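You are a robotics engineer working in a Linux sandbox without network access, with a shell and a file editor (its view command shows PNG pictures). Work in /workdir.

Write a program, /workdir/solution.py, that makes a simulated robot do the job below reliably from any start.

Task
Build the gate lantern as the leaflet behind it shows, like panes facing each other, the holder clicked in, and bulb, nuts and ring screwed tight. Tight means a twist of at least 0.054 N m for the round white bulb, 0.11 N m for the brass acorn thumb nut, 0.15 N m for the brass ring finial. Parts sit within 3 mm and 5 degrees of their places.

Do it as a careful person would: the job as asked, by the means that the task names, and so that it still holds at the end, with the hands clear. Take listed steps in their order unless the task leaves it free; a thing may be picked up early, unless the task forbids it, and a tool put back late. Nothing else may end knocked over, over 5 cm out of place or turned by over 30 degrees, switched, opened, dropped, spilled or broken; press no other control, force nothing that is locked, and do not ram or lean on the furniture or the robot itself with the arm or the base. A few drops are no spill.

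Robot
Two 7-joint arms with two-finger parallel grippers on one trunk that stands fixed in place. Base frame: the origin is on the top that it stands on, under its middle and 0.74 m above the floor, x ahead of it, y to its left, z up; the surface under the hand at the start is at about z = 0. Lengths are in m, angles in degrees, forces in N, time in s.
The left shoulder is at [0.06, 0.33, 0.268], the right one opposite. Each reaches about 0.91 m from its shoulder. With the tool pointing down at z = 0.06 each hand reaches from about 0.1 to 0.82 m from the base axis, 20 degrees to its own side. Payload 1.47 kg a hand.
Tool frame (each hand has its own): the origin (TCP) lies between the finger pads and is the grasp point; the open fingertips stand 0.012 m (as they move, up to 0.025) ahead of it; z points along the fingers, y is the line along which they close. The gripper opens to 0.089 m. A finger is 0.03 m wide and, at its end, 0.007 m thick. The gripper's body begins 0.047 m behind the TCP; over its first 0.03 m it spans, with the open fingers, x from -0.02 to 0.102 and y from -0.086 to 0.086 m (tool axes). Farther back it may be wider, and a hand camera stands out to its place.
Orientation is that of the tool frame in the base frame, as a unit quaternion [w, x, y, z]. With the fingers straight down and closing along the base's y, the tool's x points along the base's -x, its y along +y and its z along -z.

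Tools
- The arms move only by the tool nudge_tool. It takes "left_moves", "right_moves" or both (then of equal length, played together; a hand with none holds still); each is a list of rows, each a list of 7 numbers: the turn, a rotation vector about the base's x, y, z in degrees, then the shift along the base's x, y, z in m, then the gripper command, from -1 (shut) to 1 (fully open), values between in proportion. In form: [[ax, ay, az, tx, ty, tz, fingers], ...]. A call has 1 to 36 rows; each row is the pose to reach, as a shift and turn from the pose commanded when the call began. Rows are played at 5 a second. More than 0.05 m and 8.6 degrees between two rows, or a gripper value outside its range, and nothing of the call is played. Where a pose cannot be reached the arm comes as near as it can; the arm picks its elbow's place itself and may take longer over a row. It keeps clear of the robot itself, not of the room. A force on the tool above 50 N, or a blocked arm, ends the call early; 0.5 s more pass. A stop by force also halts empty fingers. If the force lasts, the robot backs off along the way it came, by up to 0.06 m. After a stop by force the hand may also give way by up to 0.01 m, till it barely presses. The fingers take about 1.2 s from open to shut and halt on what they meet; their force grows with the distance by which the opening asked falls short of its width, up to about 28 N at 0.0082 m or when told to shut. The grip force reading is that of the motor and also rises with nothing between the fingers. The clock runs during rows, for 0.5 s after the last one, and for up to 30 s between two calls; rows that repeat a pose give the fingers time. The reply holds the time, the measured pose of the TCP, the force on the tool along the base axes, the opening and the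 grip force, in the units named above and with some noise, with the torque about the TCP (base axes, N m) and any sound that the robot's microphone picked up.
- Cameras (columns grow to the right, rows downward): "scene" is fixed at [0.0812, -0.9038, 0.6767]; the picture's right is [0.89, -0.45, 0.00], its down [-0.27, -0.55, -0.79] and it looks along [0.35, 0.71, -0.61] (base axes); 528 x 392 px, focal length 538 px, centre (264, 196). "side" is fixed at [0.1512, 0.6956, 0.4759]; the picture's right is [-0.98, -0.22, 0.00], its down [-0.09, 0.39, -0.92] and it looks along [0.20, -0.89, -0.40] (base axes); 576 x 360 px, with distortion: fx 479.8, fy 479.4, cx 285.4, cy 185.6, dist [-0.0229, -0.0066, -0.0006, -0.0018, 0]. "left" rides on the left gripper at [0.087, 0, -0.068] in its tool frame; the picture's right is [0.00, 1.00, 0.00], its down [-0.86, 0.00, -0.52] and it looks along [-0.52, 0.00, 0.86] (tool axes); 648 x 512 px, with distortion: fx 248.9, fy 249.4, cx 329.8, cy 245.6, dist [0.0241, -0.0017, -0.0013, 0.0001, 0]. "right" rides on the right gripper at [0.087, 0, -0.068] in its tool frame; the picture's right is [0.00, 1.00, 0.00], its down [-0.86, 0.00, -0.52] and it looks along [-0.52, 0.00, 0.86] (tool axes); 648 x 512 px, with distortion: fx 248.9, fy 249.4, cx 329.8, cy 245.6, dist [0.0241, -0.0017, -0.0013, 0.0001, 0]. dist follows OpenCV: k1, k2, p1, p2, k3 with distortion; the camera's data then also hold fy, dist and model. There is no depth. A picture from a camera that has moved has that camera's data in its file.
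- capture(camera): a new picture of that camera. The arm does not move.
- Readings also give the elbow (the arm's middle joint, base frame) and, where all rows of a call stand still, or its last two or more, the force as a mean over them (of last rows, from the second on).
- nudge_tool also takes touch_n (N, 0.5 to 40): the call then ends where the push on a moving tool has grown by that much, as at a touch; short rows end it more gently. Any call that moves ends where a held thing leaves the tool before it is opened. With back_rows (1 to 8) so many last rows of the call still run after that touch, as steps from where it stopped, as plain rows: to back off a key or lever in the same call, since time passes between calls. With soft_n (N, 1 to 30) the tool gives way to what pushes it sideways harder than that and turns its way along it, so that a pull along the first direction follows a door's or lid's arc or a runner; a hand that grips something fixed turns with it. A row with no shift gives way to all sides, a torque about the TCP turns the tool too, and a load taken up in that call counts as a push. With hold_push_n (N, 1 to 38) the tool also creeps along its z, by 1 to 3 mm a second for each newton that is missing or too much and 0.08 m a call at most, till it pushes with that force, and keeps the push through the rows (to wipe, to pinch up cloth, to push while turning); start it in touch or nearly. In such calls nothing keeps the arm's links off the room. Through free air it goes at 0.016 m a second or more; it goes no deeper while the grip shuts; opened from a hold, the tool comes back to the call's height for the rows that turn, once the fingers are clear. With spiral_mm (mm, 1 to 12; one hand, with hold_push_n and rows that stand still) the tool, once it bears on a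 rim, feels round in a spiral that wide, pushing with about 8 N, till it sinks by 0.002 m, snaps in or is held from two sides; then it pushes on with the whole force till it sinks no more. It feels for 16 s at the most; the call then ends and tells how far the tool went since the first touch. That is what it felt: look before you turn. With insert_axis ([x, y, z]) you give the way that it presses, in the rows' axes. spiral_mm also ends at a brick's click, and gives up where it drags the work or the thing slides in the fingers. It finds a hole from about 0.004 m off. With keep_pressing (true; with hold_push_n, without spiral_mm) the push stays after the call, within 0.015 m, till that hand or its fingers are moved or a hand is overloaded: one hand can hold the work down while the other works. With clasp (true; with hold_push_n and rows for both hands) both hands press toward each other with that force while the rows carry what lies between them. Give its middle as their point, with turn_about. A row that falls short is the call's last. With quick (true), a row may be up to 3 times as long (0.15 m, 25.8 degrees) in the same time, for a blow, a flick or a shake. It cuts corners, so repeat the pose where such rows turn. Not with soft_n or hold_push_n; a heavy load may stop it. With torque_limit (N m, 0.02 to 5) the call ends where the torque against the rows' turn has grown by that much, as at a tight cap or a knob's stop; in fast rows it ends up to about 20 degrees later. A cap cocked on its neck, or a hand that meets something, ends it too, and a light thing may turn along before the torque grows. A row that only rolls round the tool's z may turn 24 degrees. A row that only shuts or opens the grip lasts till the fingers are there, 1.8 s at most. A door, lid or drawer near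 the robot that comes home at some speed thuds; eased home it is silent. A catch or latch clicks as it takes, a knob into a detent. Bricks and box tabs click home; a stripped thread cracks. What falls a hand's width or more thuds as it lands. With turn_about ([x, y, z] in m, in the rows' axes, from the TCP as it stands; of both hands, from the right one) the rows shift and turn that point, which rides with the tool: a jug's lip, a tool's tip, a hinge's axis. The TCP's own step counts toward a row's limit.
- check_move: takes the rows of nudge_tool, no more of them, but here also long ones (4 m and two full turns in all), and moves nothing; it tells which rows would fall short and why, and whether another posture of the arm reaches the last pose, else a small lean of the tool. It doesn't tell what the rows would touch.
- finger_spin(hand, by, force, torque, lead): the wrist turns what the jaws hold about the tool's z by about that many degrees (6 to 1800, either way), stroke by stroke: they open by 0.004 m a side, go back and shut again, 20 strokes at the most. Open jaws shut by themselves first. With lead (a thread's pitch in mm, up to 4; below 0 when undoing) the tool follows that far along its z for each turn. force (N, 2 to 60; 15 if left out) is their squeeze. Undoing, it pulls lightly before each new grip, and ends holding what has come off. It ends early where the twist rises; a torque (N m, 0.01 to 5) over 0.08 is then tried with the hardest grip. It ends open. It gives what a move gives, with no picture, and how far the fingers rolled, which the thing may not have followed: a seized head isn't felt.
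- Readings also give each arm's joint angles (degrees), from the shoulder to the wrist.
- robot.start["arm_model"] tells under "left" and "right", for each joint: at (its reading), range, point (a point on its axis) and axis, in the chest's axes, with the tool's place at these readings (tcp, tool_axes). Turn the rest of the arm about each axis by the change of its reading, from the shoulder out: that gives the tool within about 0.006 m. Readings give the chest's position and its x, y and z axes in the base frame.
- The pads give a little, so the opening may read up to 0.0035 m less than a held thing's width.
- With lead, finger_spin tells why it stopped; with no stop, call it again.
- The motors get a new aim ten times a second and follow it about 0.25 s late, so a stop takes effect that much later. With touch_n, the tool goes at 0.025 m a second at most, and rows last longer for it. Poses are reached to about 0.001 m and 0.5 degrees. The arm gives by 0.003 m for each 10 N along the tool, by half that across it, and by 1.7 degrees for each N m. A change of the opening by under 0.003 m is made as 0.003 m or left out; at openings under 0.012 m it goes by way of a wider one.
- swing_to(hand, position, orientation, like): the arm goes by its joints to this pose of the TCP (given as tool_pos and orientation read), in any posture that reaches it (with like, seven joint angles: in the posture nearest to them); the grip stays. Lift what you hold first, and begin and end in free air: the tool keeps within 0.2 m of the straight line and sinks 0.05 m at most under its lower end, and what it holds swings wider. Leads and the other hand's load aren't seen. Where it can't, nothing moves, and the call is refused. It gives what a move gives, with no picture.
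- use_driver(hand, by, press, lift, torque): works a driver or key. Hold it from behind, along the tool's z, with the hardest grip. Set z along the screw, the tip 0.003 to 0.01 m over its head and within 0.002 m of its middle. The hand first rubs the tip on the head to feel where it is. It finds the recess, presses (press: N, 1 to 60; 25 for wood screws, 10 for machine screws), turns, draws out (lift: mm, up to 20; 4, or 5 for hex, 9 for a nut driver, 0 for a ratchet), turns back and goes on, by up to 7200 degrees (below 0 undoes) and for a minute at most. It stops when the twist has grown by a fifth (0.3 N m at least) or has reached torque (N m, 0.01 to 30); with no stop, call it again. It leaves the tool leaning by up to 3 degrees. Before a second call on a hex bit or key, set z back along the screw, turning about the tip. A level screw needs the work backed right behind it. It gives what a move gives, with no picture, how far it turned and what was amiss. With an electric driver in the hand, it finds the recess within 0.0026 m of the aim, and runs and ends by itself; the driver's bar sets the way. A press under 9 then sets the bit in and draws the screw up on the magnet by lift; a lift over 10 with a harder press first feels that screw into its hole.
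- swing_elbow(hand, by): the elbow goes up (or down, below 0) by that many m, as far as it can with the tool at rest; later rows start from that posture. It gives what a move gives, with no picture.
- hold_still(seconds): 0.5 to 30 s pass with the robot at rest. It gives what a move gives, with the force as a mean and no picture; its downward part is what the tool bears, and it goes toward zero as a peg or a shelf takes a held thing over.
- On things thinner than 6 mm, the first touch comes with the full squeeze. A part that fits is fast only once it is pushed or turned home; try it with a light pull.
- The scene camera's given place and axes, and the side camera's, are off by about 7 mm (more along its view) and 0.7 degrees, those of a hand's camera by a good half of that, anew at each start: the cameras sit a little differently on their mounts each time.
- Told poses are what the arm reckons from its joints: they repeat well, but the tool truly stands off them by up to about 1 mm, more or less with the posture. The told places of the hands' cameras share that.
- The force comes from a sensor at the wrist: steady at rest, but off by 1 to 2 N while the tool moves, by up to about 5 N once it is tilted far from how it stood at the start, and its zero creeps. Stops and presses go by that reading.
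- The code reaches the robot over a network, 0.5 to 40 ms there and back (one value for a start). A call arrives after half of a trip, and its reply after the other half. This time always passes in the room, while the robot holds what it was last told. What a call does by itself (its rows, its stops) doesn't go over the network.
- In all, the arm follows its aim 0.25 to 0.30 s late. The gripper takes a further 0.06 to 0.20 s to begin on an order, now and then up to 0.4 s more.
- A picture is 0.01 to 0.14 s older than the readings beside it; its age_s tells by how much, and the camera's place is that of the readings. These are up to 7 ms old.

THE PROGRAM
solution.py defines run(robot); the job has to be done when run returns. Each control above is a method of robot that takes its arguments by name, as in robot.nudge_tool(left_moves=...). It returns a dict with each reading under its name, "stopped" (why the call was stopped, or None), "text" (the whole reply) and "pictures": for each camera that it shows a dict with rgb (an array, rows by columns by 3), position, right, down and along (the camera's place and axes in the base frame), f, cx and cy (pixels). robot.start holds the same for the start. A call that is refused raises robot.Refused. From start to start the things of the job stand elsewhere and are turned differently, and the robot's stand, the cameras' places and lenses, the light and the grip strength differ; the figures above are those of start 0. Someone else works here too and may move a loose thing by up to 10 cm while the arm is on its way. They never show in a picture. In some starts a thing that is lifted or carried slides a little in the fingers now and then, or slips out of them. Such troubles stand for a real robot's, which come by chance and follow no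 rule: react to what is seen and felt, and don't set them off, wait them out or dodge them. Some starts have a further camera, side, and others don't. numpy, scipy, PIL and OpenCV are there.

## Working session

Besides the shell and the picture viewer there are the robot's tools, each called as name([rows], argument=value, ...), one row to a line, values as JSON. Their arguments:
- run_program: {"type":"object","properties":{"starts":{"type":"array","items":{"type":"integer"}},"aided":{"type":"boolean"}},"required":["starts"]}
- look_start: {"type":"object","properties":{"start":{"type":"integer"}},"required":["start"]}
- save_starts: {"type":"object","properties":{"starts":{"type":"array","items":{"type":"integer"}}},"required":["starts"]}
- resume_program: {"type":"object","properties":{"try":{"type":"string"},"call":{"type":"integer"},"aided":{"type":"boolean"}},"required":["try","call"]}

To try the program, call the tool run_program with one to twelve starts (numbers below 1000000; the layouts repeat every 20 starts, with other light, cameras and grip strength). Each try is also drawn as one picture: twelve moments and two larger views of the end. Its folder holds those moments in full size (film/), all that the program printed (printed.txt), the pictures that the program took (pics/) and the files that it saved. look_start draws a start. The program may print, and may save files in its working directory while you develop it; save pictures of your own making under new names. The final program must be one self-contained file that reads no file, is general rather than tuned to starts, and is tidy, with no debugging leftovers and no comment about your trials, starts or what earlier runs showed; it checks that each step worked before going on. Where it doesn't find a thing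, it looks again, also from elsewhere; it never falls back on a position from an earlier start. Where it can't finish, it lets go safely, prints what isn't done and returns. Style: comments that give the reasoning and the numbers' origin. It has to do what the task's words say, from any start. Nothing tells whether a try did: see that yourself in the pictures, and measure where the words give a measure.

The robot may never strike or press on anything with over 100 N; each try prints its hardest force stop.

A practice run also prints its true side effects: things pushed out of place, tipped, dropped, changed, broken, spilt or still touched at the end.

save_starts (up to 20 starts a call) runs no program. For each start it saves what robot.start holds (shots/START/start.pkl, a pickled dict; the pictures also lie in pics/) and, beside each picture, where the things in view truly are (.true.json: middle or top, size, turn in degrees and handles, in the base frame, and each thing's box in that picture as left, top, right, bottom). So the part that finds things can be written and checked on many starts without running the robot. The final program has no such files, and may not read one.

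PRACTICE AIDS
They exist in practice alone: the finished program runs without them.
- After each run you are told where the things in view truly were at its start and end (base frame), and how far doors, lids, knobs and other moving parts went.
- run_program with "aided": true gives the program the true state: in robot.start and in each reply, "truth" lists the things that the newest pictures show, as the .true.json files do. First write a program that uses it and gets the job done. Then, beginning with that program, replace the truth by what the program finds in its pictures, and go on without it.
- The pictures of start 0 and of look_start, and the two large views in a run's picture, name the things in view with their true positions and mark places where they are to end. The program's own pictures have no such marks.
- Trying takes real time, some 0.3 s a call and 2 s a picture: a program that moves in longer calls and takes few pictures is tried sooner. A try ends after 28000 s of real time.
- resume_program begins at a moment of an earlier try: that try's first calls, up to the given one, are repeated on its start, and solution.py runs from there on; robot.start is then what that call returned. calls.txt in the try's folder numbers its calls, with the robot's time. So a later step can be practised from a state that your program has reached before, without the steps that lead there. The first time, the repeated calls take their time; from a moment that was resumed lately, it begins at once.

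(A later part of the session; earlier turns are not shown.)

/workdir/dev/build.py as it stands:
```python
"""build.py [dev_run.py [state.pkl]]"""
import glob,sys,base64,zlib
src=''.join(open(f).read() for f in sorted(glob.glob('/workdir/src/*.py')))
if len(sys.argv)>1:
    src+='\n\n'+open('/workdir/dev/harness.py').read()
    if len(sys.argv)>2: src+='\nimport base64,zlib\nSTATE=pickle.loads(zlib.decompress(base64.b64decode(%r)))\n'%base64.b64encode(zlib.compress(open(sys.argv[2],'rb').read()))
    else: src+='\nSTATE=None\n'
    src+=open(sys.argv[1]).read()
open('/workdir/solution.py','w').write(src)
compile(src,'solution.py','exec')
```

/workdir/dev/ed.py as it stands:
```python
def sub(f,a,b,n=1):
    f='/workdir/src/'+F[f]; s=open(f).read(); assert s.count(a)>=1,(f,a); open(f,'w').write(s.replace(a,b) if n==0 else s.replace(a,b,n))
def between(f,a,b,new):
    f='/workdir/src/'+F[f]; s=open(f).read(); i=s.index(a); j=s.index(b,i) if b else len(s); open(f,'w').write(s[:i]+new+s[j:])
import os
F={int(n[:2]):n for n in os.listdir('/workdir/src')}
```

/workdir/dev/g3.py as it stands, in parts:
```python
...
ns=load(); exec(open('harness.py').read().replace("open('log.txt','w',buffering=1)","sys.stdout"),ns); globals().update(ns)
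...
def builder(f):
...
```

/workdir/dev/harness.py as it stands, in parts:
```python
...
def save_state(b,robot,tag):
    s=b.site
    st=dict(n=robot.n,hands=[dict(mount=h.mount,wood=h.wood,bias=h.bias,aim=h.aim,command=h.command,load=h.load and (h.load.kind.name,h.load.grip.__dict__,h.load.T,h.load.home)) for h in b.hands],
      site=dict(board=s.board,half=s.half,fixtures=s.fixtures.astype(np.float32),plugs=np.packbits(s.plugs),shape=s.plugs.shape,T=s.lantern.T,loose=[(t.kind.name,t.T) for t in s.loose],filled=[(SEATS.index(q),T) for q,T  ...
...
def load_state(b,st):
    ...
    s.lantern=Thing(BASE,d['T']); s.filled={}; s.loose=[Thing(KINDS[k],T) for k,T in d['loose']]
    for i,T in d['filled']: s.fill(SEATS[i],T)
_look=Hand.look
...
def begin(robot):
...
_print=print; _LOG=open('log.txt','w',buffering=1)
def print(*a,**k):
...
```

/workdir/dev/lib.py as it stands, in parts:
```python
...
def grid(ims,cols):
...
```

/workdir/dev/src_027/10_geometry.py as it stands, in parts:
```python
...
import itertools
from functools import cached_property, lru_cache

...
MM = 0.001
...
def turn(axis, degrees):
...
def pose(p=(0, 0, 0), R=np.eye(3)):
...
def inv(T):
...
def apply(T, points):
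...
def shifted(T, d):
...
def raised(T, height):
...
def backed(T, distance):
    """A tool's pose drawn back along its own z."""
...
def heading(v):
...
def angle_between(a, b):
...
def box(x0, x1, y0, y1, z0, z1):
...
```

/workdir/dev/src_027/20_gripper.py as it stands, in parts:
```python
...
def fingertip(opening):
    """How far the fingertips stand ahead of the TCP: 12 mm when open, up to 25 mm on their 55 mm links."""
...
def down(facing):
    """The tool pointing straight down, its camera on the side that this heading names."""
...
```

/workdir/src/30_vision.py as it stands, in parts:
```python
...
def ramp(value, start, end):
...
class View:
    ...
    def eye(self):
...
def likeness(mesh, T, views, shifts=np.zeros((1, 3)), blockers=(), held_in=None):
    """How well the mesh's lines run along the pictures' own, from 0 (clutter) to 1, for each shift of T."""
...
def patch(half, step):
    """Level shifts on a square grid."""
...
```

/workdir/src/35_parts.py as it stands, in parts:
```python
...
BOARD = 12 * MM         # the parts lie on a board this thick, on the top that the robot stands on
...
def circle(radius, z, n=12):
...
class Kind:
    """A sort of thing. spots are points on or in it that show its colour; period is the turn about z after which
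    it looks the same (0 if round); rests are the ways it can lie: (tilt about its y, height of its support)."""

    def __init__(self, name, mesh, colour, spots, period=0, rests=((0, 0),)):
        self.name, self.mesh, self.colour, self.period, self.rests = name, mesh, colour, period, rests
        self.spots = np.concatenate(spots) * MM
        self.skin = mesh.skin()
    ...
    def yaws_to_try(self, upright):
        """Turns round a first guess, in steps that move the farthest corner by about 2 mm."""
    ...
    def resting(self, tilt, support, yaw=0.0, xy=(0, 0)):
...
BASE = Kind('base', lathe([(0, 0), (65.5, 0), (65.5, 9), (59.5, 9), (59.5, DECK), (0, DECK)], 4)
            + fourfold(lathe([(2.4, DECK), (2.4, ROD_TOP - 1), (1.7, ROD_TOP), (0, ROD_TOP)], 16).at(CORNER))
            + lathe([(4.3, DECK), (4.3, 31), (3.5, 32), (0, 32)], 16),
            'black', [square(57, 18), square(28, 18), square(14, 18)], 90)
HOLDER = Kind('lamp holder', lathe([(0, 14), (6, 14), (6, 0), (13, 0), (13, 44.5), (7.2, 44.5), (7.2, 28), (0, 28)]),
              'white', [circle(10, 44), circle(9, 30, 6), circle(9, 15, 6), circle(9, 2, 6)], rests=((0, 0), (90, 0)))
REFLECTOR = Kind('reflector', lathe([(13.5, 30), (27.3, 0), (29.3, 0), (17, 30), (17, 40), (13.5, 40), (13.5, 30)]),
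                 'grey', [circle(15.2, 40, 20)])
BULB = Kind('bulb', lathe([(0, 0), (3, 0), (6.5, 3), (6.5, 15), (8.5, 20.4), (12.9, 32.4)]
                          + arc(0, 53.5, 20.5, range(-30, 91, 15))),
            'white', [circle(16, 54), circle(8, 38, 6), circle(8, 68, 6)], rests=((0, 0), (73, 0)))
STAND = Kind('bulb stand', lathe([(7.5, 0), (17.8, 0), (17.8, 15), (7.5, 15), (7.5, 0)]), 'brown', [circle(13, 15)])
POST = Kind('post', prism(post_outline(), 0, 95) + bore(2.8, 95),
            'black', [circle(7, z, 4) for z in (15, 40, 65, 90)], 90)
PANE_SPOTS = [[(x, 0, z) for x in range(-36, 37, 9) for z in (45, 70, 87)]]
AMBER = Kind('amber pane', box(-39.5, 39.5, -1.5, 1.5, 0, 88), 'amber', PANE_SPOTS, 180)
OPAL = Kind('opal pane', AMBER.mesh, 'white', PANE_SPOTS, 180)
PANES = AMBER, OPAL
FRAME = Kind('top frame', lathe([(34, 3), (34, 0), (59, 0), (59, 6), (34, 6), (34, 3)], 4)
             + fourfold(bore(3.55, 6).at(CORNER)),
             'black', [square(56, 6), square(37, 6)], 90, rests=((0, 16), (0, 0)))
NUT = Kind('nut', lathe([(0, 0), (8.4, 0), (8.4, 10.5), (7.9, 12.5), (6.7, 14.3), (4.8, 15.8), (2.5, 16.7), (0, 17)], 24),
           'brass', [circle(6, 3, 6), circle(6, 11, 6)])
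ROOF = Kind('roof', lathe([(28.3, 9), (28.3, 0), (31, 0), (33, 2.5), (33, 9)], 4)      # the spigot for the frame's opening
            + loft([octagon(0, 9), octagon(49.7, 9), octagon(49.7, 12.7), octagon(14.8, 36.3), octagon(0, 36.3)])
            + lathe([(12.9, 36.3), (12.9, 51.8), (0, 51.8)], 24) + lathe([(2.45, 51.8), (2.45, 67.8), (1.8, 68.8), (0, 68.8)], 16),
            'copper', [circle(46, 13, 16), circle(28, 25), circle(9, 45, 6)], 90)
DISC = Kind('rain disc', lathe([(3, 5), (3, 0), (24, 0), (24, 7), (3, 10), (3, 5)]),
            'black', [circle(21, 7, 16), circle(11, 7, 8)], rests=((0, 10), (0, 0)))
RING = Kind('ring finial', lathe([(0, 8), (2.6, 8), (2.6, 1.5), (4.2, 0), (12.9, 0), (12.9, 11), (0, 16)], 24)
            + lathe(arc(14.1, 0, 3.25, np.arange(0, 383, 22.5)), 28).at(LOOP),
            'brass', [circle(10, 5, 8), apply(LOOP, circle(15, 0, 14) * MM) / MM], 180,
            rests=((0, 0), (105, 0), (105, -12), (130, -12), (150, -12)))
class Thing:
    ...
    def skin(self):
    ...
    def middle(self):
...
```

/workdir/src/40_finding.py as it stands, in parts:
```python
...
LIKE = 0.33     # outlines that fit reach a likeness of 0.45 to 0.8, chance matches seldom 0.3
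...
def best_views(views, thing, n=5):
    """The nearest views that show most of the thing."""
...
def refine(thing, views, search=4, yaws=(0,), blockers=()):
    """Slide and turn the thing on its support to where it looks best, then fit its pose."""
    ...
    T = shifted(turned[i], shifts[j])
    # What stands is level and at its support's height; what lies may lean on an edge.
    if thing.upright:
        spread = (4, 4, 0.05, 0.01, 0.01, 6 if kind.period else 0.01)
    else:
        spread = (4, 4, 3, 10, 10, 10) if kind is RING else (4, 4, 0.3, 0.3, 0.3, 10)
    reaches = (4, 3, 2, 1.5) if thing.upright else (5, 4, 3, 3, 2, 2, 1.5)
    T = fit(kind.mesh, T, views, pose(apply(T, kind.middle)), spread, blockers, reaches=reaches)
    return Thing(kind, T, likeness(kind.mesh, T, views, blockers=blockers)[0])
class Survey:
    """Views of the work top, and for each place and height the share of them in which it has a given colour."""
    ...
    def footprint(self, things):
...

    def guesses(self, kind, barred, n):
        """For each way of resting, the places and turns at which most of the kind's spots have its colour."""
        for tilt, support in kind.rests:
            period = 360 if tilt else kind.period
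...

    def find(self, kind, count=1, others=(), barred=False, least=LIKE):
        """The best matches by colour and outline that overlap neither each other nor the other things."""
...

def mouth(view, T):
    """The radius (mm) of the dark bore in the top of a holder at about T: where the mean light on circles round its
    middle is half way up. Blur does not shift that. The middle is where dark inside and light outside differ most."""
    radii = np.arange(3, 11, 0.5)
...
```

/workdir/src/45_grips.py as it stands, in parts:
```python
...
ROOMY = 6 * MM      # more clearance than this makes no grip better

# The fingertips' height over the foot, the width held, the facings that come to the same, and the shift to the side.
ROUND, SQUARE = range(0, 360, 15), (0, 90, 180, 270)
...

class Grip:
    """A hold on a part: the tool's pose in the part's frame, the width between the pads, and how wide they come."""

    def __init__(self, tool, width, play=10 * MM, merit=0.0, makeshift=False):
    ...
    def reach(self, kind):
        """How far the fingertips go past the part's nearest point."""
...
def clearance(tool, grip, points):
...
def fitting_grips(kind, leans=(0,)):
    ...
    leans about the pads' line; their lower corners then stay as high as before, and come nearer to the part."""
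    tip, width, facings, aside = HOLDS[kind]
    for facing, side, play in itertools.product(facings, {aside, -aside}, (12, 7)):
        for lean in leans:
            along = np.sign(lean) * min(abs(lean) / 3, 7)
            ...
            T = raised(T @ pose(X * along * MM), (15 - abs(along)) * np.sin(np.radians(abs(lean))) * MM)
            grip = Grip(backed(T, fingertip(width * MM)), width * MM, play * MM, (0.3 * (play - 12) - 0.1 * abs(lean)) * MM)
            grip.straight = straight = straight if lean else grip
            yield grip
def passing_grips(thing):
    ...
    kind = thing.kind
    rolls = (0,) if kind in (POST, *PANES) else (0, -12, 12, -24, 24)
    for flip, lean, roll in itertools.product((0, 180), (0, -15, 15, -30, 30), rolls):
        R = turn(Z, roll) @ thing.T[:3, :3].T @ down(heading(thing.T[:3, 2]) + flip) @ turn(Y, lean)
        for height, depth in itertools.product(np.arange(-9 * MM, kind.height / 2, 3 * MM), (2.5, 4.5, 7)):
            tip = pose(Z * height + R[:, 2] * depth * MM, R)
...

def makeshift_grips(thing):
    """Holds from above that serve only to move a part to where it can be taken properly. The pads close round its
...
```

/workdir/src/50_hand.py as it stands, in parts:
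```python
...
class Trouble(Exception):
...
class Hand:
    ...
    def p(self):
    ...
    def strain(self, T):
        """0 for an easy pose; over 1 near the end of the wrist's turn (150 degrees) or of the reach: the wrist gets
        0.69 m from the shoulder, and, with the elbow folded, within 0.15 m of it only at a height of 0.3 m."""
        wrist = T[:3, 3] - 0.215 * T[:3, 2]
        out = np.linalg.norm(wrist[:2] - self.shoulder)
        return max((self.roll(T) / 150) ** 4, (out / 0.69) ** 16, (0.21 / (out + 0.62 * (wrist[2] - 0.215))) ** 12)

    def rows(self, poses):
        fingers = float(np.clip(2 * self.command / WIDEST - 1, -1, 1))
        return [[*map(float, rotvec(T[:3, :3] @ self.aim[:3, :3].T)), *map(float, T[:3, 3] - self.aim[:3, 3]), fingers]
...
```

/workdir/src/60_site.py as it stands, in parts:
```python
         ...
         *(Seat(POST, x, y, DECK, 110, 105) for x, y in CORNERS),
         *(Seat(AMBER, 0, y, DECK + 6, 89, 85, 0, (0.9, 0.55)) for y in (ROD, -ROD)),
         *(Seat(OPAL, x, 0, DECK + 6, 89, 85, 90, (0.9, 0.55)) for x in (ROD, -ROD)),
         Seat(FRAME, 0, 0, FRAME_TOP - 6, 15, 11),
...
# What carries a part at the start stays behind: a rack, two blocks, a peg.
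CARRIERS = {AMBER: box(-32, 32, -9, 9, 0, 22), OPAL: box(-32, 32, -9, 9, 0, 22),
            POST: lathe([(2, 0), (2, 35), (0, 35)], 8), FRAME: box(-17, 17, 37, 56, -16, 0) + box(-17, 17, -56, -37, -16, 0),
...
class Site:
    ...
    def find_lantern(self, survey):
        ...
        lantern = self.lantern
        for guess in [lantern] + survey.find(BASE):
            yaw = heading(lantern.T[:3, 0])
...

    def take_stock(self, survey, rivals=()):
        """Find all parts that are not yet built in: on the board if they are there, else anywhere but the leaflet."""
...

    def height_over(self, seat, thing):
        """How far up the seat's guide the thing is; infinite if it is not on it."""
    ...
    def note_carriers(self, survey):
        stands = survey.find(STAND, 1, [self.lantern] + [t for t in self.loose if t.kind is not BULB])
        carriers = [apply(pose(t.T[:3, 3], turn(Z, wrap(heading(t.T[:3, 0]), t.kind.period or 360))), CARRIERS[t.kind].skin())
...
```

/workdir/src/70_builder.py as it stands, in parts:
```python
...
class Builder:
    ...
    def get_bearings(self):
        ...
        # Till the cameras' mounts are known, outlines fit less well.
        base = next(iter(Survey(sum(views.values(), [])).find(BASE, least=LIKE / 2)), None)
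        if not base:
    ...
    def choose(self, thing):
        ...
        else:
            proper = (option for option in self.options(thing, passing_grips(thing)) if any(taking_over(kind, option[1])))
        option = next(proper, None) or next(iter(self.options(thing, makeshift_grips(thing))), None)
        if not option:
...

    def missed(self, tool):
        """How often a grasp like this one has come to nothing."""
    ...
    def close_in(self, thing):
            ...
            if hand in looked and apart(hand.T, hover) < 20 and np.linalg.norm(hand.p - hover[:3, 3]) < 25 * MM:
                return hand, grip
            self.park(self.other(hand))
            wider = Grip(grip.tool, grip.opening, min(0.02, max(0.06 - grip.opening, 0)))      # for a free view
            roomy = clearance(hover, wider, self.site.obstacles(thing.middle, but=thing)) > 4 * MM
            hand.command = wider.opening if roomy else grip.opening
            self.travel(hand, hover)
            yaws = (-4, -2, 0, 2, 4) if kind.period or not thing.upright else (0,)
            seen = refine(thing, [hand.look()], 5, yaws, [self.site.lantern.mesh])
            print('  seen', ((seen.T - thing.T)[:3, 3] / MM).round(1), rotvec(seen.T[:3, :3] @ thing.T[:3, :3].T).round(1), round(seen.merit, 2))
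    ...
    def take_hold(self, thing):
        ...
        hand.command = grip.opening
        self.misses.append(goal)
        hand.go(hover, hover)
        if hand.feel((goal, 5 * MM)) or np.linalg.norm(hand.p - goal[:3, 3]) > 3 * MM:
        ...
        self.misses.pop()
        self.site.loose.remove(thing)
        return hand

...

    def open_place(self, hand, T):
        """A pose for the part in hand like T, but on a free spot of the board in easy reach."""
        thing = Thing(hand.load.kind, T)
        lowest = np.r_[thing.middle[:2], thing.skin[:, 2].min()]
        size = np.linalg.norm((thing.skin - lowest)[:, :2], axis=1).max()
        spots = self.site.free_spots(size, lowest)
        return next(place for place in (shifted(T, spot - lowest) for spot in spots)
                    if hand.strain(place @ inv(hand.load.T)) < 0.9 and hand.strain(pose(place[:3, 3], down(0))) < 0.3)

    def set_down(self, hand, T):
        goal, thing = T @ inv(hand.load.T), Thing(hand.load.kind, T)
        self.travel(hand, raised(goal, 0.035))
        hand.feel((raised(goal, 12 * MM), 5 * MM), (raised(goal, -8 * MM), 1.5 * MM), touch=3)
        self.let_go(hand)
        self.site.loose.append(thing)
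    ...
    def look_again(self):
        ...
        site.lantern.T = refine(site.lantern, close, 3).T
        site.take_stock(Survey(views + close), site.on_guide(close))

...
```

```bash
cd /workdir/dev; cat > e3.py <<'E'
from ed import *
between(50,'''        """0 for an easy pose''',"    def rows(",'''        """0 for an easy pose; over 1 near the end of the wrist's turn (150 degrees) or of the reach: the wrist gets
        0.69 m from the shoulder, and, with the elbow folded, within 0.15 m of it only at a height of 0.3 m.
        With the camera towards the trunk, it has to stay 35 mm farther out."""
        wrist, roll = T[:3, 3] - 0.215 * T[:3, 2], self.roll(T)
        out, least = np.linalg.norm(wrist[:2] - self.shoulder), 0.21 + 0.035 * ramp(roll * self.side, 30, 90)
        return max((roll / 150) ** 4, (out / 0.69) ** 16, (least / (out + 0.62 * (wrist[2] - 0.215))) ** 12)

''')
# panes thin along x
sub(35,"PANE_SPOTS = [[(x, 0, z) for x in range(-36, 37, 9) for z in (45, 70, 87)]]","PANE_SPOTS = [[(0, y, z) for y in range(-36, 37, 9) for z in (45, 70, 87)]]")
sub(35,"box(-39.5, 39.5, -1.5, 1.5, 0, 88), 'amber', PANE_SPOTS, 180)","box(-1.5, 1.5, -39.5, 39.5, 0, 88), 'amber', PANE_SPOTS, 180, falls=(90, 76))")
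sub(35,"'white', PANE_SPOTS, 180)","'white', PANE_SPOTS, 180, falls=(90, 76))")
sub(35,"for z in (15, 40, 65, 90)], 90)","for z in (15, 40, 65, 90)], 90, falls=(90,))")
sub(35,"[circle(6, 3, 6), circle(6, 11, 6)])","[circle(6, 3, 6), circle(6, 11, 6)], falls=(90,))")
sub(35,'''it looks the same (0 if round); rests are the ways it can lie: (tilt about its y, height of its support)."""

    def __init__(self, name, mesh, colour, spots, period=0, rests=((0, 0),)):
        self.name, self.mesh, self.colour, self.period, self.rests = name, mesh, colour, period, rests
''','''it looks the same (0 if round); rests are the ways it can lie: (tilt about its y, height of its support over the
    board); falls are further tilts that it takes only after a fall."""

    def __init__(self, name, mesh, colour, spots, period=0, rests=((0, 0),), falls=()):
        self.name, self.mesh, self.colour, self.period = name, mesh, colour, period
        self.rests, self.falls = rests, tuple((tilt, 0) for tilt in falls)
''')
sub(60,"DECK + 6, 89, 85, 0, (0.9, 0.55)) for y","DECK + 6, 89, 85, 90, (0.9, 0.55)) for y")
sub(60,"DECK + 6, 89, 85, 90, (0.9, 0.55)) for x","DECK + 6, 89, 85, 0, (0.9, 0.55)) for x")
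sub(60,"{AMBER: box(-32, 32, -9, 9, 0, 22), OPAL: box(-32, 32, -9, 9, 0, 22),","{AMBER: box(-9, 9, -32, 32, 0, 22), OPAL: box(-9, 9, -32, 32, 0, 22),")
between(45,"# The fingertips' height","\n\nclass Grip","""# The fingertips' heights over the foot, the width held, the facings that come to the same, and the shift to the side.
# The deeper hold is the safer one; the frame and the disc allow it while they lie on their carriers.
ROUND, SQUARE, FACES = range(0, 360, 15), (0, 90, 180, 270), (90, 270)
HOLDS = {HOLDER: ((27,), 26, ROUND, 0), REFLECTOR: ((30,), 34, ROUND, 0), BULB: ((39, 45), 41, ROUND, 0),
         POST: ((72,), 18, SQUARE, 0), AMBER: ((68,), 3, FACES, 0), OPAL: ((68,), 3, FACES, 0),
         FRAME: ((-5, 1.2), 25, SQUARE, 46.5), NUT: ((2.5,), 17, ROUND, 0), ROOF: ((39,), 26, ROUND, 0),
         DISC: ((-4, 1.5), 48, ROUND, 0), RING: ((21,), 6.9, FACES, 0)}
""")
sub(45,"""    tip, width, facings, aside = HOLDS[kind]
    for facing, side, play in itertools.product(facings, {aside, -aside}, (12, 7)):
""","""    tips, width, facings, aside = HOLDS[kind]
    for tip, facing, side, play in itertools.product(tips, facings, {aside, -aside}, (12, 7)):
""")
sub(45,"""            grip = Grip(backed(T, fingertip(width * MM)), width * MM, play * MM, (0.3 * (play - 12) - 0.1 * abs(lean)) * MM)
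""","""            merit = 0.3 * (play - 12) - 0.1 * abs(lean) - 0.4 * (tip - tips[0])
            grip = Grip(backed(T, fingertip(width * MM)), width * MM, play * MM, merit * MM)
""")
sub(45,"""    rolls = (0,) if kind in (POST, *PANES) else (0, -12, 12, -24, 24)
""","""    rolls = (0,) if kind in (POST, *PANES) else (0, -12, 12, -24, 24)
    depths = (0.6, 4.5) if kind in PANES else (2.5, 4.5, 7)     # of the fingertips, past the part's axis
""")
sub(45,"3 * MM), (2.5, 4.5, 7)):","3 * MM), depths):")
sub(40,"def guesses(self, kind, barred, n):","def guesses(self, kind, rests, barred, n):")
sub(40,"for tilt, support in kind.rests:","for tilt, support in rests:")
between(40,"    def find(","\n\ndef mouth",'''    def find(self, kind, count=1, others=(), barred=False, rests=None):
        """The best matches by colour and outline, clear of the other things."""
        guesses = list(self.guesses(kind, rests or kind.rests, self.footprint(others) | barred, count + 7))
        rough = [likeness(kind.mesh, guess.T, best_views(self.views, guess, 3), patch(6, 1.5)).max() for guess in guesses]
        matches = []
        for i in np.argsort([-(0.2 + look) * guess.merit for look, guess in zip(rough, guesses)])[:count + 4]:
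            guess, views = guesses[i], best_views(self.views, guesses[i])
            # Leaning on an edge, the finial's loop is not level.
            for spin in (-40, -20, 0, 20, 40) if kind is RING and not guess.upright else (0,):
                match = refine(Thing(kind, guess.T @ pose(R=turn(Z, spin))), views, 7, kind.yaws_to_try(guess.upright))
                match.merit *= ramp(guess.merit, -0.3, 0.6)
                matches.append(match)
        return matches


def pick_out(matches, count=1, least=LIKE):
    """The best of the matches that are not one and the same thing."""
    found = []
    for match in sorted(matches, key=lambda match: -match.merit):
        if match.merit > least and all(np.linalg.norm((match.middle - other.middle)[:2]) > 15 * MM for other in found):
            found.append(match)
    return found[:count]
''')
sub(40,"""    # What stands is level and at its support's height; what lies may lean on an edge.
""","""    # What stands is level and at its support's height; a finial or pane that lies may lean on an edge, but
    # one view cannot tell its height.
""")
sub(40,"""    else:
        spread = (4, 4, 3, 10, 10, 10) if kind is RING else (4, 4, 0.3, 0.3, 0.3, 10)
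""","""    elif kind in (RING, *PANES):
        spread = (4, 4, 3 if len(views) > 1 else 0.7, 10, 10, 10)
    else:
        spread = (4, 4, 0.3, 0.3, 0.3, 10)
""")
between(60,"    def take_stock(","    def height_over",'''    def take_stock(self, survey, rivals=(), upset=False):
        """Find all parts that are not yet built in. At first they are on the board, or the finial just beside it.
        After trouble they may have fallen over, or onto the bare top, where clutter makes a match less sure."""
        flat = np.dstack([survey.grid, np.zeros(survey.grid.shape[:2])])
        leaflet = apply(inv(self.board), flat)[..., 0] > self.half[0] + 15 * MM
        off_board = self.beyond_board(flat).max(-1)
        self.loose = []
        for kind in filter(self.wanted, SEARCH_ORDER):
            count, others, rests = self.wanted(kind), [self.lantern] + self.loose, kind.rests + upset * kind.falls
            matches = survey.find(kind, count, others, leaflet | (off_board > (50 if kind is RING else 10 * upset) * MM), rests)
            if upset:
                lower = {(tilt, -BOARD / MM) for tilt, _ in rests}
                matches += [Thing(kind, match.T, 0.85 * match.merit)
                            for match in survey.find(kind, count, others, leaflet | (off_board < 0), sorted(lower))]
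            self.loose += pick_out(matches + [thing for thing in rivals if thing.kind is kind], count)
        print('  stock', [(t.kind.name[:4], float(round(t.merit, 2)), *([] if t.upright else ['lying'])) for t in self.loose])

''')
sub(60,"for guess in [lantern] + survey.find(BASE):","for guess in [lantern] + pick_out(survey.find(BASE)):")
sub(60,"stands = survey.find(STAND, 1, [self.lantern] + [t for t in self.loose if t.kind is not BULB])","stands = pick_out(survey.find(STAND, 1, [self.lantern] + [t for t in self.loose if t.kind is not BULB]))")
sub(70,"base = next(iter(Survey(sum(views.values(), [])).find(BASE, least=LIKE / 2)), None)","base = next(iter(pick_out(Survey(sum(views.values(), [])).find(BASE), least=LIKE / 2)), None)")
sub(70,"site.take_stock(Survey(views + close), site.on_guide(close))","site.take_stock(Survey(views + close), site.on_guide(close), upset=True)")
E
python e3.py; cd ..; python dev/build.py; cat dev/m1.py dev/g3.py
```

```text
from lib import *
import sys,time,resource
rss=lambda s: print(s,resource.getrusage(resource.RUSAGE_SELF).ru_maxrss//1024,'MB',round(time.process_time(),1),'s')
rss('import')
ns=load(); globals().update(ns); rss('load')
V=run_views(ns,sys.argv[1],18); views=list(V.values()); rss('views')
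base=Survey(views[:5]+views[9:14]).find(BASE)[0]; rss('base')
calibrate(views[5:9],base); rss('calib')
base=refine(base,views[5:9],10)
s=Survey(views); site=Site(s,base.T); rss('site')
site.take_stock(s); rss('stock')
site.note_carriers(s) if 'survey' in site.note_carriers.__code__.co_varnames else site.note_carriers(); rss('carriers')
for t in site.loose: print(t.kind.name[:5],(t.T[:3,3]*1000).round(1),end='; ')
from lib import *
import sys,time
ns=load(); exec(open('harness.py').read().replace("open('log.txt','w',buffering=1)","sys.stdout"),ns); globals().update(ns)
class R:
    start=pickle.load(open('/workdir/shots/0/start.pkl','rb')); Refused=KeyError
def builder(f):
    b=Builder(R); load_state(b,pickle.load(open(f,'rb'))); return b
if __name__=='__main__':
  for g in fitting_grips(NUT,(0,24,-24)):
    P=apply(g.tool,[[15*MM,0,fingertip(g.width)],[-15*MM,0,fingertip(g.width)]]); print((P/MM).round(1).tolist(),g.straight is g)
    if g.tool[2,0]<0 and g.straight is not g: break
  for f,kinds in (('029_start27/state_2_*',[BULB,POST,AMBER,NUT]),('029_start37/state_0_38*',[NUT,POST,AMBER,DISC,ROOF]),('029_start28/state_0_38*',[NUT,POST,AMBER])):
    b=builder(sorted(glob.glob('/workdir/runs/'+f))[0]); print(f)
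    for t in b.site.loose:
        if t.kind in kinds:
            t0=time.time(); sys.stdout.write(f'{t.kind.name[:5]} {(t.middle*1000).round()} '); h,g=b.choose(t)
            if g.makeshift:
                h.load=Load(t.kind,g,t.T); b.site.loose.remove(t); print(b.open_place(h,t.T)[:3,3],time.time()-t0)
```

```bash
cd /workdir/dev; cat > e4.py <<'E'
from ed import *
sub(45,"def makeshift_grips(thing):",'''def righting_grips(thing):
    """A lying nut is too small for two hands. It is held with its foot at the pads' end that is away from the camera,
    so that the tool can lean over and set it down."""
    for roll, depth, play in itertools.product((0, -15, 15), (4.5, 6.5), (12, 7)):
        R = turn(Z, roll) @ thing.T[:3, :3].T @ down(heading(thing.T[:3, 2]))
        tool = backed(pose((15 * Z + depth * R[:, 2]) * MM, R), fingertip(17 * MM))
        yield Grip(tool, 17 * MM, play * MM, (0.3 * play + depth - 0.1 * abs(roll)) * MM)


def makeshift_grips(thing):''')
sub(70,"""        else:
            proper = (option for""","""        elif kind is NUT:
            proper = iter(self.options(thing, righting_grips(thing)))
        else:
            proper = (option for""")
sub(70,'''    def missed(self, tool):''','''    @contextmanager
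    def trying(self, tool):
        """A grasp that ends in trouble stays on the list of misses."""
        self.misses.append(tool)
        yield
        self.misses.pop()

    def missed(self, tool):''')
sub(10,"from functools","from contextlib import contextmanager\nfrom functools")
sub(70,"""            self.travel(hand, hover)
            yaws""","""            with self.trying(thing.T @ grip.tool):
                self.travel(hand, hover)
            yaws""")
between(70,"        self.misses.append(goal)\n","        self.site.loose.remove(thing)\n        return hand","""        with self.trying(goal):
            hand.go(hover, hover)
            if hand.feel((goal, 5 * MM)) or np.linalg.norm(hand.p - goal[:3, 3]) > 3 * MM:
                raise Trouble(f'the fingers did not get round the {thing.kind.name}')
            self.close_on(hand, Load(thing.kind, grip, thing.T))
""")
sub(70,"""                return hand
            else:
                grip, T, view""","""                return hand
            elif kind is NUT:
                # Let go of 33 degrees off upright, it rights itself; it would topple from about 48.
                leaning = pose(hand.p, down(heading(hand.p[:2] - hand.shoulder)) @ turn(Y, 90 - 33))
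                thing = self.set_down(hand, self.open_place(hand, leaning @ hand.load.T))
                thing.T = pose([*thing.middle[:2], BOARD])
            else:
                grip, T, view""")
between(70,"    def open_place(","    def set_down",'''    def open_place(self, hand, T):
        """A pose for the part in hand like T, turned if need be, on a free spot of the board in easy reach."""
        load, thing = hand.load, Thing(hand.load.kind, T)
        lowest = np.r_[thing.middle[:2], thing.skin[:, 2].min()]
        for spot in self.site.free_spots(np.linalg.norm((thing.skin - lowest)[:, :2], axis=1).max(), lowest):
            if hand.strain(pose(spot, down(heading(spot[:2] - hand.shoulder)))) < 0.3:
                for yaw in (0, 45, -45, 90, -90):
                    place = pose(spot, turn(Z, yaw)) @ shifted(T, -lowest)
                    tool = place @ inv(load.T)
                    if hand.strain(tool) < 0.9 and clearance(tool, load.grip, self.site.obstacles(spot)) > ROOMY:
                        return place
        raise Trouble(f'there is no room to put the {load.kind.name} down')

''')
E
python e4.py; cd ..; python dev/build.py
python - <<'E'
s=open('/workdir/dev/harness.py').read()
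s=s.replace("st=dict(n=robot.n,","st=dict(v=2,n=robot.n,")
s=s.replace("    for i,T in d['filled']: s.fill(SEATS[i],T)","    Q=np.eye(4) if 'v' in st else pose(R=turn(Z,90))\n    for t in s.loose: t.T=t.T@Q if t.kind in PANES else t.T\n    for i,T in d['filled']: s.fill(SEATS[i],T@Q if SEATS[i].kind in PANES else T)")
open('/workdir/dev/harness.py','w').write(s)
E
cd dev; cat > q5.py <<'E'
from g3 import *
for f,kinds in (('032_start45/state_0_*',[BULB,FRAME,AMBER,NUT,DISC]),('032_start57/state_0_*',[BULB,FRAME,DISC,NUT]),('032_start48/state_0_*',[BULB,FRAME,DISC,NUT,POST])):
    b=builder(sorted(glob.glob('/workdir/runs/'+f))[0]); print(f)
    for t in b.site.loose:
        if t.kind in kinds:
            t0=time.time(); sys.stdout.write(f'{t.kind.name[:5]} {(t.middle*1000).round()} '); h,g=b.choose(t)
for f in ('032_start45/state_11_*','032_start45/state_17_*'):
    b=builder(sorted(glob.glob('/workdir/runs/'+f))[0]); seat=[s for s in SEATS if s not in b.site.filled][0]
    t=b.site.part_for(seat); h,g=b.choose(t); h.load=Load(t.kind,g,t.T); b.facing_for(h,seat)
b=builder(sorted(glob.glob('/workdir/runs/032_start58/state_13_*'))[0])
for kind,tilt in ((NUT,90),(POST,90),(AMBER,90),(AMBER,76)):
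  for yaw in (0,100,180,250):
    t=Thing(kind,kind.resting(tilt,0,yaw,(0.3,0.1))); sys.stdout.write(f'{kind.name} {tilt} {yaw}'); t0=time.time()
    try: h,g=b.choose(t)
    except Trouble as e: print(e); continue
    h.load=Load(kind,g,t.T)
    if kind is NUT:
        h.T=t.T@g.tool
        P=b.open_place(h,pose(h.p, down(heading(h.p[:2] - h.shoulder)) @ turn(Y, 57))@h.load.T); print('     ',P[:3,3].round(3),P[:3,2].round(2),round(time.time()-t0,1))
    h.load=None
E
python q5.py
```

```text
032_start45/state_0_*
top f [ 294. -269.   31.]   grip right 6.0 3.0 0.39  72 12 [-46.5   0.   19.9] [-0. -0. -1.] [0. 1. 0.]
rain  [ 290. -396.   27.]   grip right 6.0 3.0 0.06  16 12 [ 0.   0.  18.9] [ 0.  0. -1.] [1. 0. 0.]
amber [344. 196.  56.]   grip left 6.0 3.0 0.03  -65 12 [ 0.   0.  92.5] [-0. -0. -1.] [0. 1. 0.]
amber [204. 196.  56.]   grip left 6.0 3.0 0.07  -47 12 [ 0.   0.  92.5] [-0.  0. -1.] [0. 1. 0.]
bulb [364.  25.  49.]   grip left 6.0 3.0 0.0  -15 12 [ 0.   0.  62.8] [ 0.  0. -1.] [ 0.5  -0.87  0.  ]
nut [ 195. -230.   21.]   grip right 6.0 2.5 0.25  -6 12 [ 1.5  0.9 30.7] [-0.24 -0.14 -0.96] [ 0.83  0.48 -0.28]
nut [ 194. -285.   21.]   grip right 6.0 2.5 0.25  -3 12 [ 3.6  1.  31.4] [-0.39 -0.11 -0.91] [ 0.88  0.24 -0.41]
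nut [ 194. -340.   20.]   grip right 6.0 2.5 0.19  4 12 [ 3.8  0.  31.4] [-0.41  0.   -0.91] [ 0.91  0.   -0.41]
nut [ 195. -396.   21.]   grip right 6.0 2.6 0.1  -18 12 [ 2.7 -2.7 31.4] [-0.29  0.29 -0.91] [ 0.65 -0.65 -0.41]
032_start57/state_0_*
top f [ 296. -318.   31.]   grip right 6.0 3.0 0.59  87 12 [-46.5   0.   19.9] [ 0.  0. -1.] [0. 1. 0.]
rain  [ 292. -444.   27.]   grip right 6.0 3.0 0.03  26 12 [ 0.   0.  18.9] [-0. -0. -1.] [1. 0. 0.]
bulb [364. -24.  49.]   grip left 6.0 3.0 0.0  -26 12 [ 0.   0.  62.8] [ 0.  0. -1.] [ 0.26 -0.97  0.  ]
nut [ 196. -334.   21.]   grip right 6.0 2.5 0.17  2 12 [ 3.8  0.  31.4] [-0.41 -0.   -0.91] [ 0.91  0.   -0.41]
nut [ 196. -279.   20.]   grip right 6.0 2.6 0.39  -20 12 [ 3.8  0.  31.4] [-0.41 -0.   -0.91] [ 0.91  0.   -0.41]
nut [ 197. -389.   21.]   grip right 6.0 2.5 0.1  -7 12 [ 3.3 -1.9 31.4] [-0.35  0.2  -0.91] [ 0.79 -0.46 -0.41]
nut [ 207. -442.   20.]   grip right 6.0 2.6 0.2  -8 12 [ 0.6 -0.6 29.3] [-0.1   0.1  -0.99] [ 0.7  -0.7  -0.14]
032_start48/state_0_*
top f [ 295. -119.   31.]   grip right 6.0 3.0 0.01  42 12 [-46.5   0.   19.9] [ 0.  0. -1.] [0. 1. 0.]
post [274. 255.  60.]   grip left 6.0 3.0 0.02  19 12 [ 0.  0. 97.] [ 0. -0. -1.] [1. 0. 0.]
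post [344. 255.  59.]   grip left 6.0 3.0 0.0  15 12 [ 0.  0. 97.] [-0.  0. -1.] [1. 0. 0.]
post [204. 254.  60.]   grip left 6.0 3.0 0.08  26 12 [ 0.8  0.  98.8] [-0.14  0.   -0.99] [ 0.99  0.   -0.14]
post [415. 255.  59.]   grip left 6.0 3.0 0.0  11 12 [ 0.  0. 97.] [-0.  0. -1.] [1. 0. 0.]
rain  [ 291. -245.   27.]   grip right 6.0 3.0 0.18  -20 12 [ 0.   0.  18.9] [ 0.  0. -1.] [1. 0. 0.]
bulb [364. 176.  49.]   grip left 6.0 3.0 0.0  -3 12 [ 0.   0.  62.8] [ 0.  0. -1.] [ 0.87 -0.5   0.  ]
nut [ 196. -136.   21.]   grip right 6.0 2.5 0.23  -25 12 [ 0.   0.  27.5] [ 0.  0. -1.] [0.87 0.5  0.  ]
nut [ 190. -208.   21.]   grip right 6.0 2.5 0.1  31 12 [ 0.5  1.7 30.7] [-0.07 -0.27 -0.96] [ 0.25  0.93 -0.28]
nut [195. -80.  21.]   grip right 6.0 2.5 0.92  13 12 [ 0.   0.  27.5] [ 0.  0. -1.] [0.26 0.97 0.  ]
nut [ 196. -246.   20.]   grip right 6.0 2.5 0.43  13 12 [ 1.2  1.2 30.7] [-0.19 -0.19 -0.96] [ 0.68  0.68 -0.28]
  grip right 6.0 3.0 0.51  -102 7 [46.5 -0.  19.9] [-0. -0. -1.] [-0. -1.  0.]
  place score 4.9
  grip right 6.0 3.0 0.06  16 12 [ 0.   0.  18.9] [-0.  0. -1.] [1. 0. 0.]
  place score 6.0
nut 90 0there is no way to take hold of the nut
nut 90 100there is no way to take hold of the nut
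nut 90 180there is no way to take hold of the nut
nut 90 250there is no way to take hold of the nut
post 90 0  grip left 6.0 3.0 0.04  50 12 [-21.7   0.    0.2] [ 0.26  0.   -0.97] [-0.26  0.    0.97]
post 90 100  grip right 1.0 3.0 0.82 makeshift 39 12 [-28.   -0.   55.5] [ 0.  0. -1.] [ 0. -0.  1.]
post 90 180there is no way to take hold of the post
post 90 250  grip left 6.0 3.0 0.26  107 12 [-20.5   0.    9. ] [ 0.  0. -1.] [-0.  0. -1.]
amber pane 90 0  grip left 3.8 0.9 0.01  50 10 [-15.1   0.   -6. ] [ 0.  0. -1.] [0. 0. 1.]
amber pane 90 100there is no way to take hold of the amber pane
amber pane 90 180there is no way to take hold of the amber pane
amber pane 90 250  grip left 6.0 0.9 0.26  108 10 [-15.1   0.    6. ] [ 0.  0. -1.] [-0.  0. -1.]
amber pane 76 0there is no way to take hold of the amber pane
amber pane 76 100there is no way to take hold of the amber pane
amber pane 76 180there is no way to take hold of the amber pane
amber pane 76 250  grip left 6.0 3.0 0.32  113 10 [-11.2   0.   41.8] [-0.09 -0.24 -0.97] [ 0.02  0.   -1.  ]
```

```bash
cd /workdir/dev; cat > q6.py <<'E'
from g3 import *
import io,contextlib
ns['print']=lambda *a,**k:None
rng=np.random.default_rng(0)
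for kind,tilt,f in ((NUT,90,'032_start58/state_13_*'),(POST,90,'032_start58/state_4_*'),(AMBER,90,'032_start58/state_7_*')):
  b=builder(sorted(glob.glob('/workdir/runs/'+f))[0]); res=[]
  tree=cKDTree(np.concatenate([b.site.fixtures,b.site.lantern.skin]+[t.skin for t in b.site.loose]))
  while len(res)<14:
    xy=apply(b.site.board,np.r_[rng.uniform(-1,1,2)*(b.site.half-0.02),0])[:2]
    t=Thing(kind,kind.resting(tilt,0,rng.uniform(0,360),xy)); d=tree.query(t.skin)[0].min()
    if d<0.002: continue
    t0=time.time()
    try: h,g=b.choose(t)
    except Trouble as e: res.append(f'NONE{xy.round(2)} d={d*1000:.0f}'); continue
    h.load=Load(kind,g,t.T); r='makeshift' if g.makeshift else 'ok'
    if kind is NUT and not g.makeshift:
        h.T=t.T@g.tool
        try: P=b.open_place(h,pose(h.p, down(heading(h.p[:2] - h.shoulder)) @ turn(Y, 57))@h.load.T); r+=f' {h.name[0]}{P[:2,3].round(2)}'
        except Trouble: r+=' noplace'
    h.load=None; res.append(f'{r} d={d*1000:.0f} {time.time()-t0:.0f}s')
  sys.stdout.write(kind.name+' '+'; '.join(res)+'\n')
E
python q6.py
```

```text
nut makeshift d=3 0s; makeshift d=9 0s; makeshift d=3 0s; makeshift d=16 0s; ok r[ 0.48 -0.33] d=68 0s; makeshift d=18 0s; ok l[0.25 0.12] d=44 0s; NONE[ 0.4  -0.08] d=6; ok l[0.49 0.12] d=34 0s; NONE[ 0.42 -0.08] d=4; NONE[0.43 0.01] d=8; makeshift d=11 0s; makeshift d=26 1s; ok l[0.27 0.15] d=6 0s
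post ok d=7 2s; ok d=40 2s; ok d=14 2s; ok d=30 2s; ok d=20 2s; ok d=48 2s; ok d=12 2s; ok d=25 2s; ok d=2 2s; ok d=11 2s; ok d=9 2s; ok d=3 2s; ok d=27 2s; ok d=14 2s
amber pane ok d=14 1s; ok d=4 1s; NONE[ 0.5 -0. ] d=7; ok d=6 1s; ok d=5 1s; ok d=17 1s; ok d=11 1s; ok d=4 1s; ok d=14 1s; ok d=19 1s; ok d=9 1s; ok d=13 1s; ok d=8 1s; ok d=4 1s
```

```bash
cd /workdir; cat > dev/r6.py <<'E'
def run(robot):
    robot,b=begin(robot)
    b.persist(b.get_bearings); site=b.site
    rng=np.random.default_rng(int(abs(site.lantern.T[1,3])*1e6))
    for kind in (NUT,NUT,POST,(AMBER,OPAL)[rng.integers(2)]):
        t=[t for t in site.loose if t.kind is kind][-1]
        try:
            hand=b.take_hold(t); hand.go(raised(hand.aim,0.03),step=0.008)
            spots=[s for s in site.free_spots(0.03,t.middle)[:150] if hand.strain(pose(s,down(heading(s[:2]-hand.shoulder))))<0.2]
            s=spots[rng.integers(len(spots))]
            b.travel(hand,pose(s+Z*(0.1+kind.height),down(heading(s[:2]-hand.shoulder)+rng.uniform(-60,60))@turn(Y,25)))
            hand.load=None; hand.fingers(0.06); _print('dropped',kind.name,s.round(3))
        except Trouble as e: _print('Trouble in test',e); b.clear_hands()
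    b.clear_hands(); b.look_again(); save_state(b,robot,f'x_{robot.n}')
    _print([(t.kind.name,t.middle.round(3).tolist(),round(angle_between(t.T[:3,2],Z)),round(float(t.merit),2)) for t in site.loose if t.kind in (NUT,POST,*PANES) and (not t.upright or t.kind is NUT)])
    def mend(kind):
        lying=[t for t in site.loose if t.kind is kind and not t.upright]
        if not lying: return False
        hand=b.fetch(lying[0]); b.sight_load(hand,hand.look())
        if kind is POST:
            seat=SEATS[3]; place,line=b.thread_on(hand,seat); b.let_go(hand); b.confirm(hand,seat,place)
        elif kind is NUT: b.put_back(hand)
        else:
            b.travel(hand,pose([0.25,0.55*hand.side,0.12],down(0))); hand.load=None; hand.fingers(0.05)
        _print('mended',kind.name); return kind is NUT
    for kind in (NUT,POST,AMBER,OPAL):
        for _ in range(2):
            try:
                if not mend(kind): break
            except Trouble as e:
                _print('Trouble',e); b.clear_hands(); b.look_again()
E
python dev/build.py dev/r6.py
```

```text
(no output)
```

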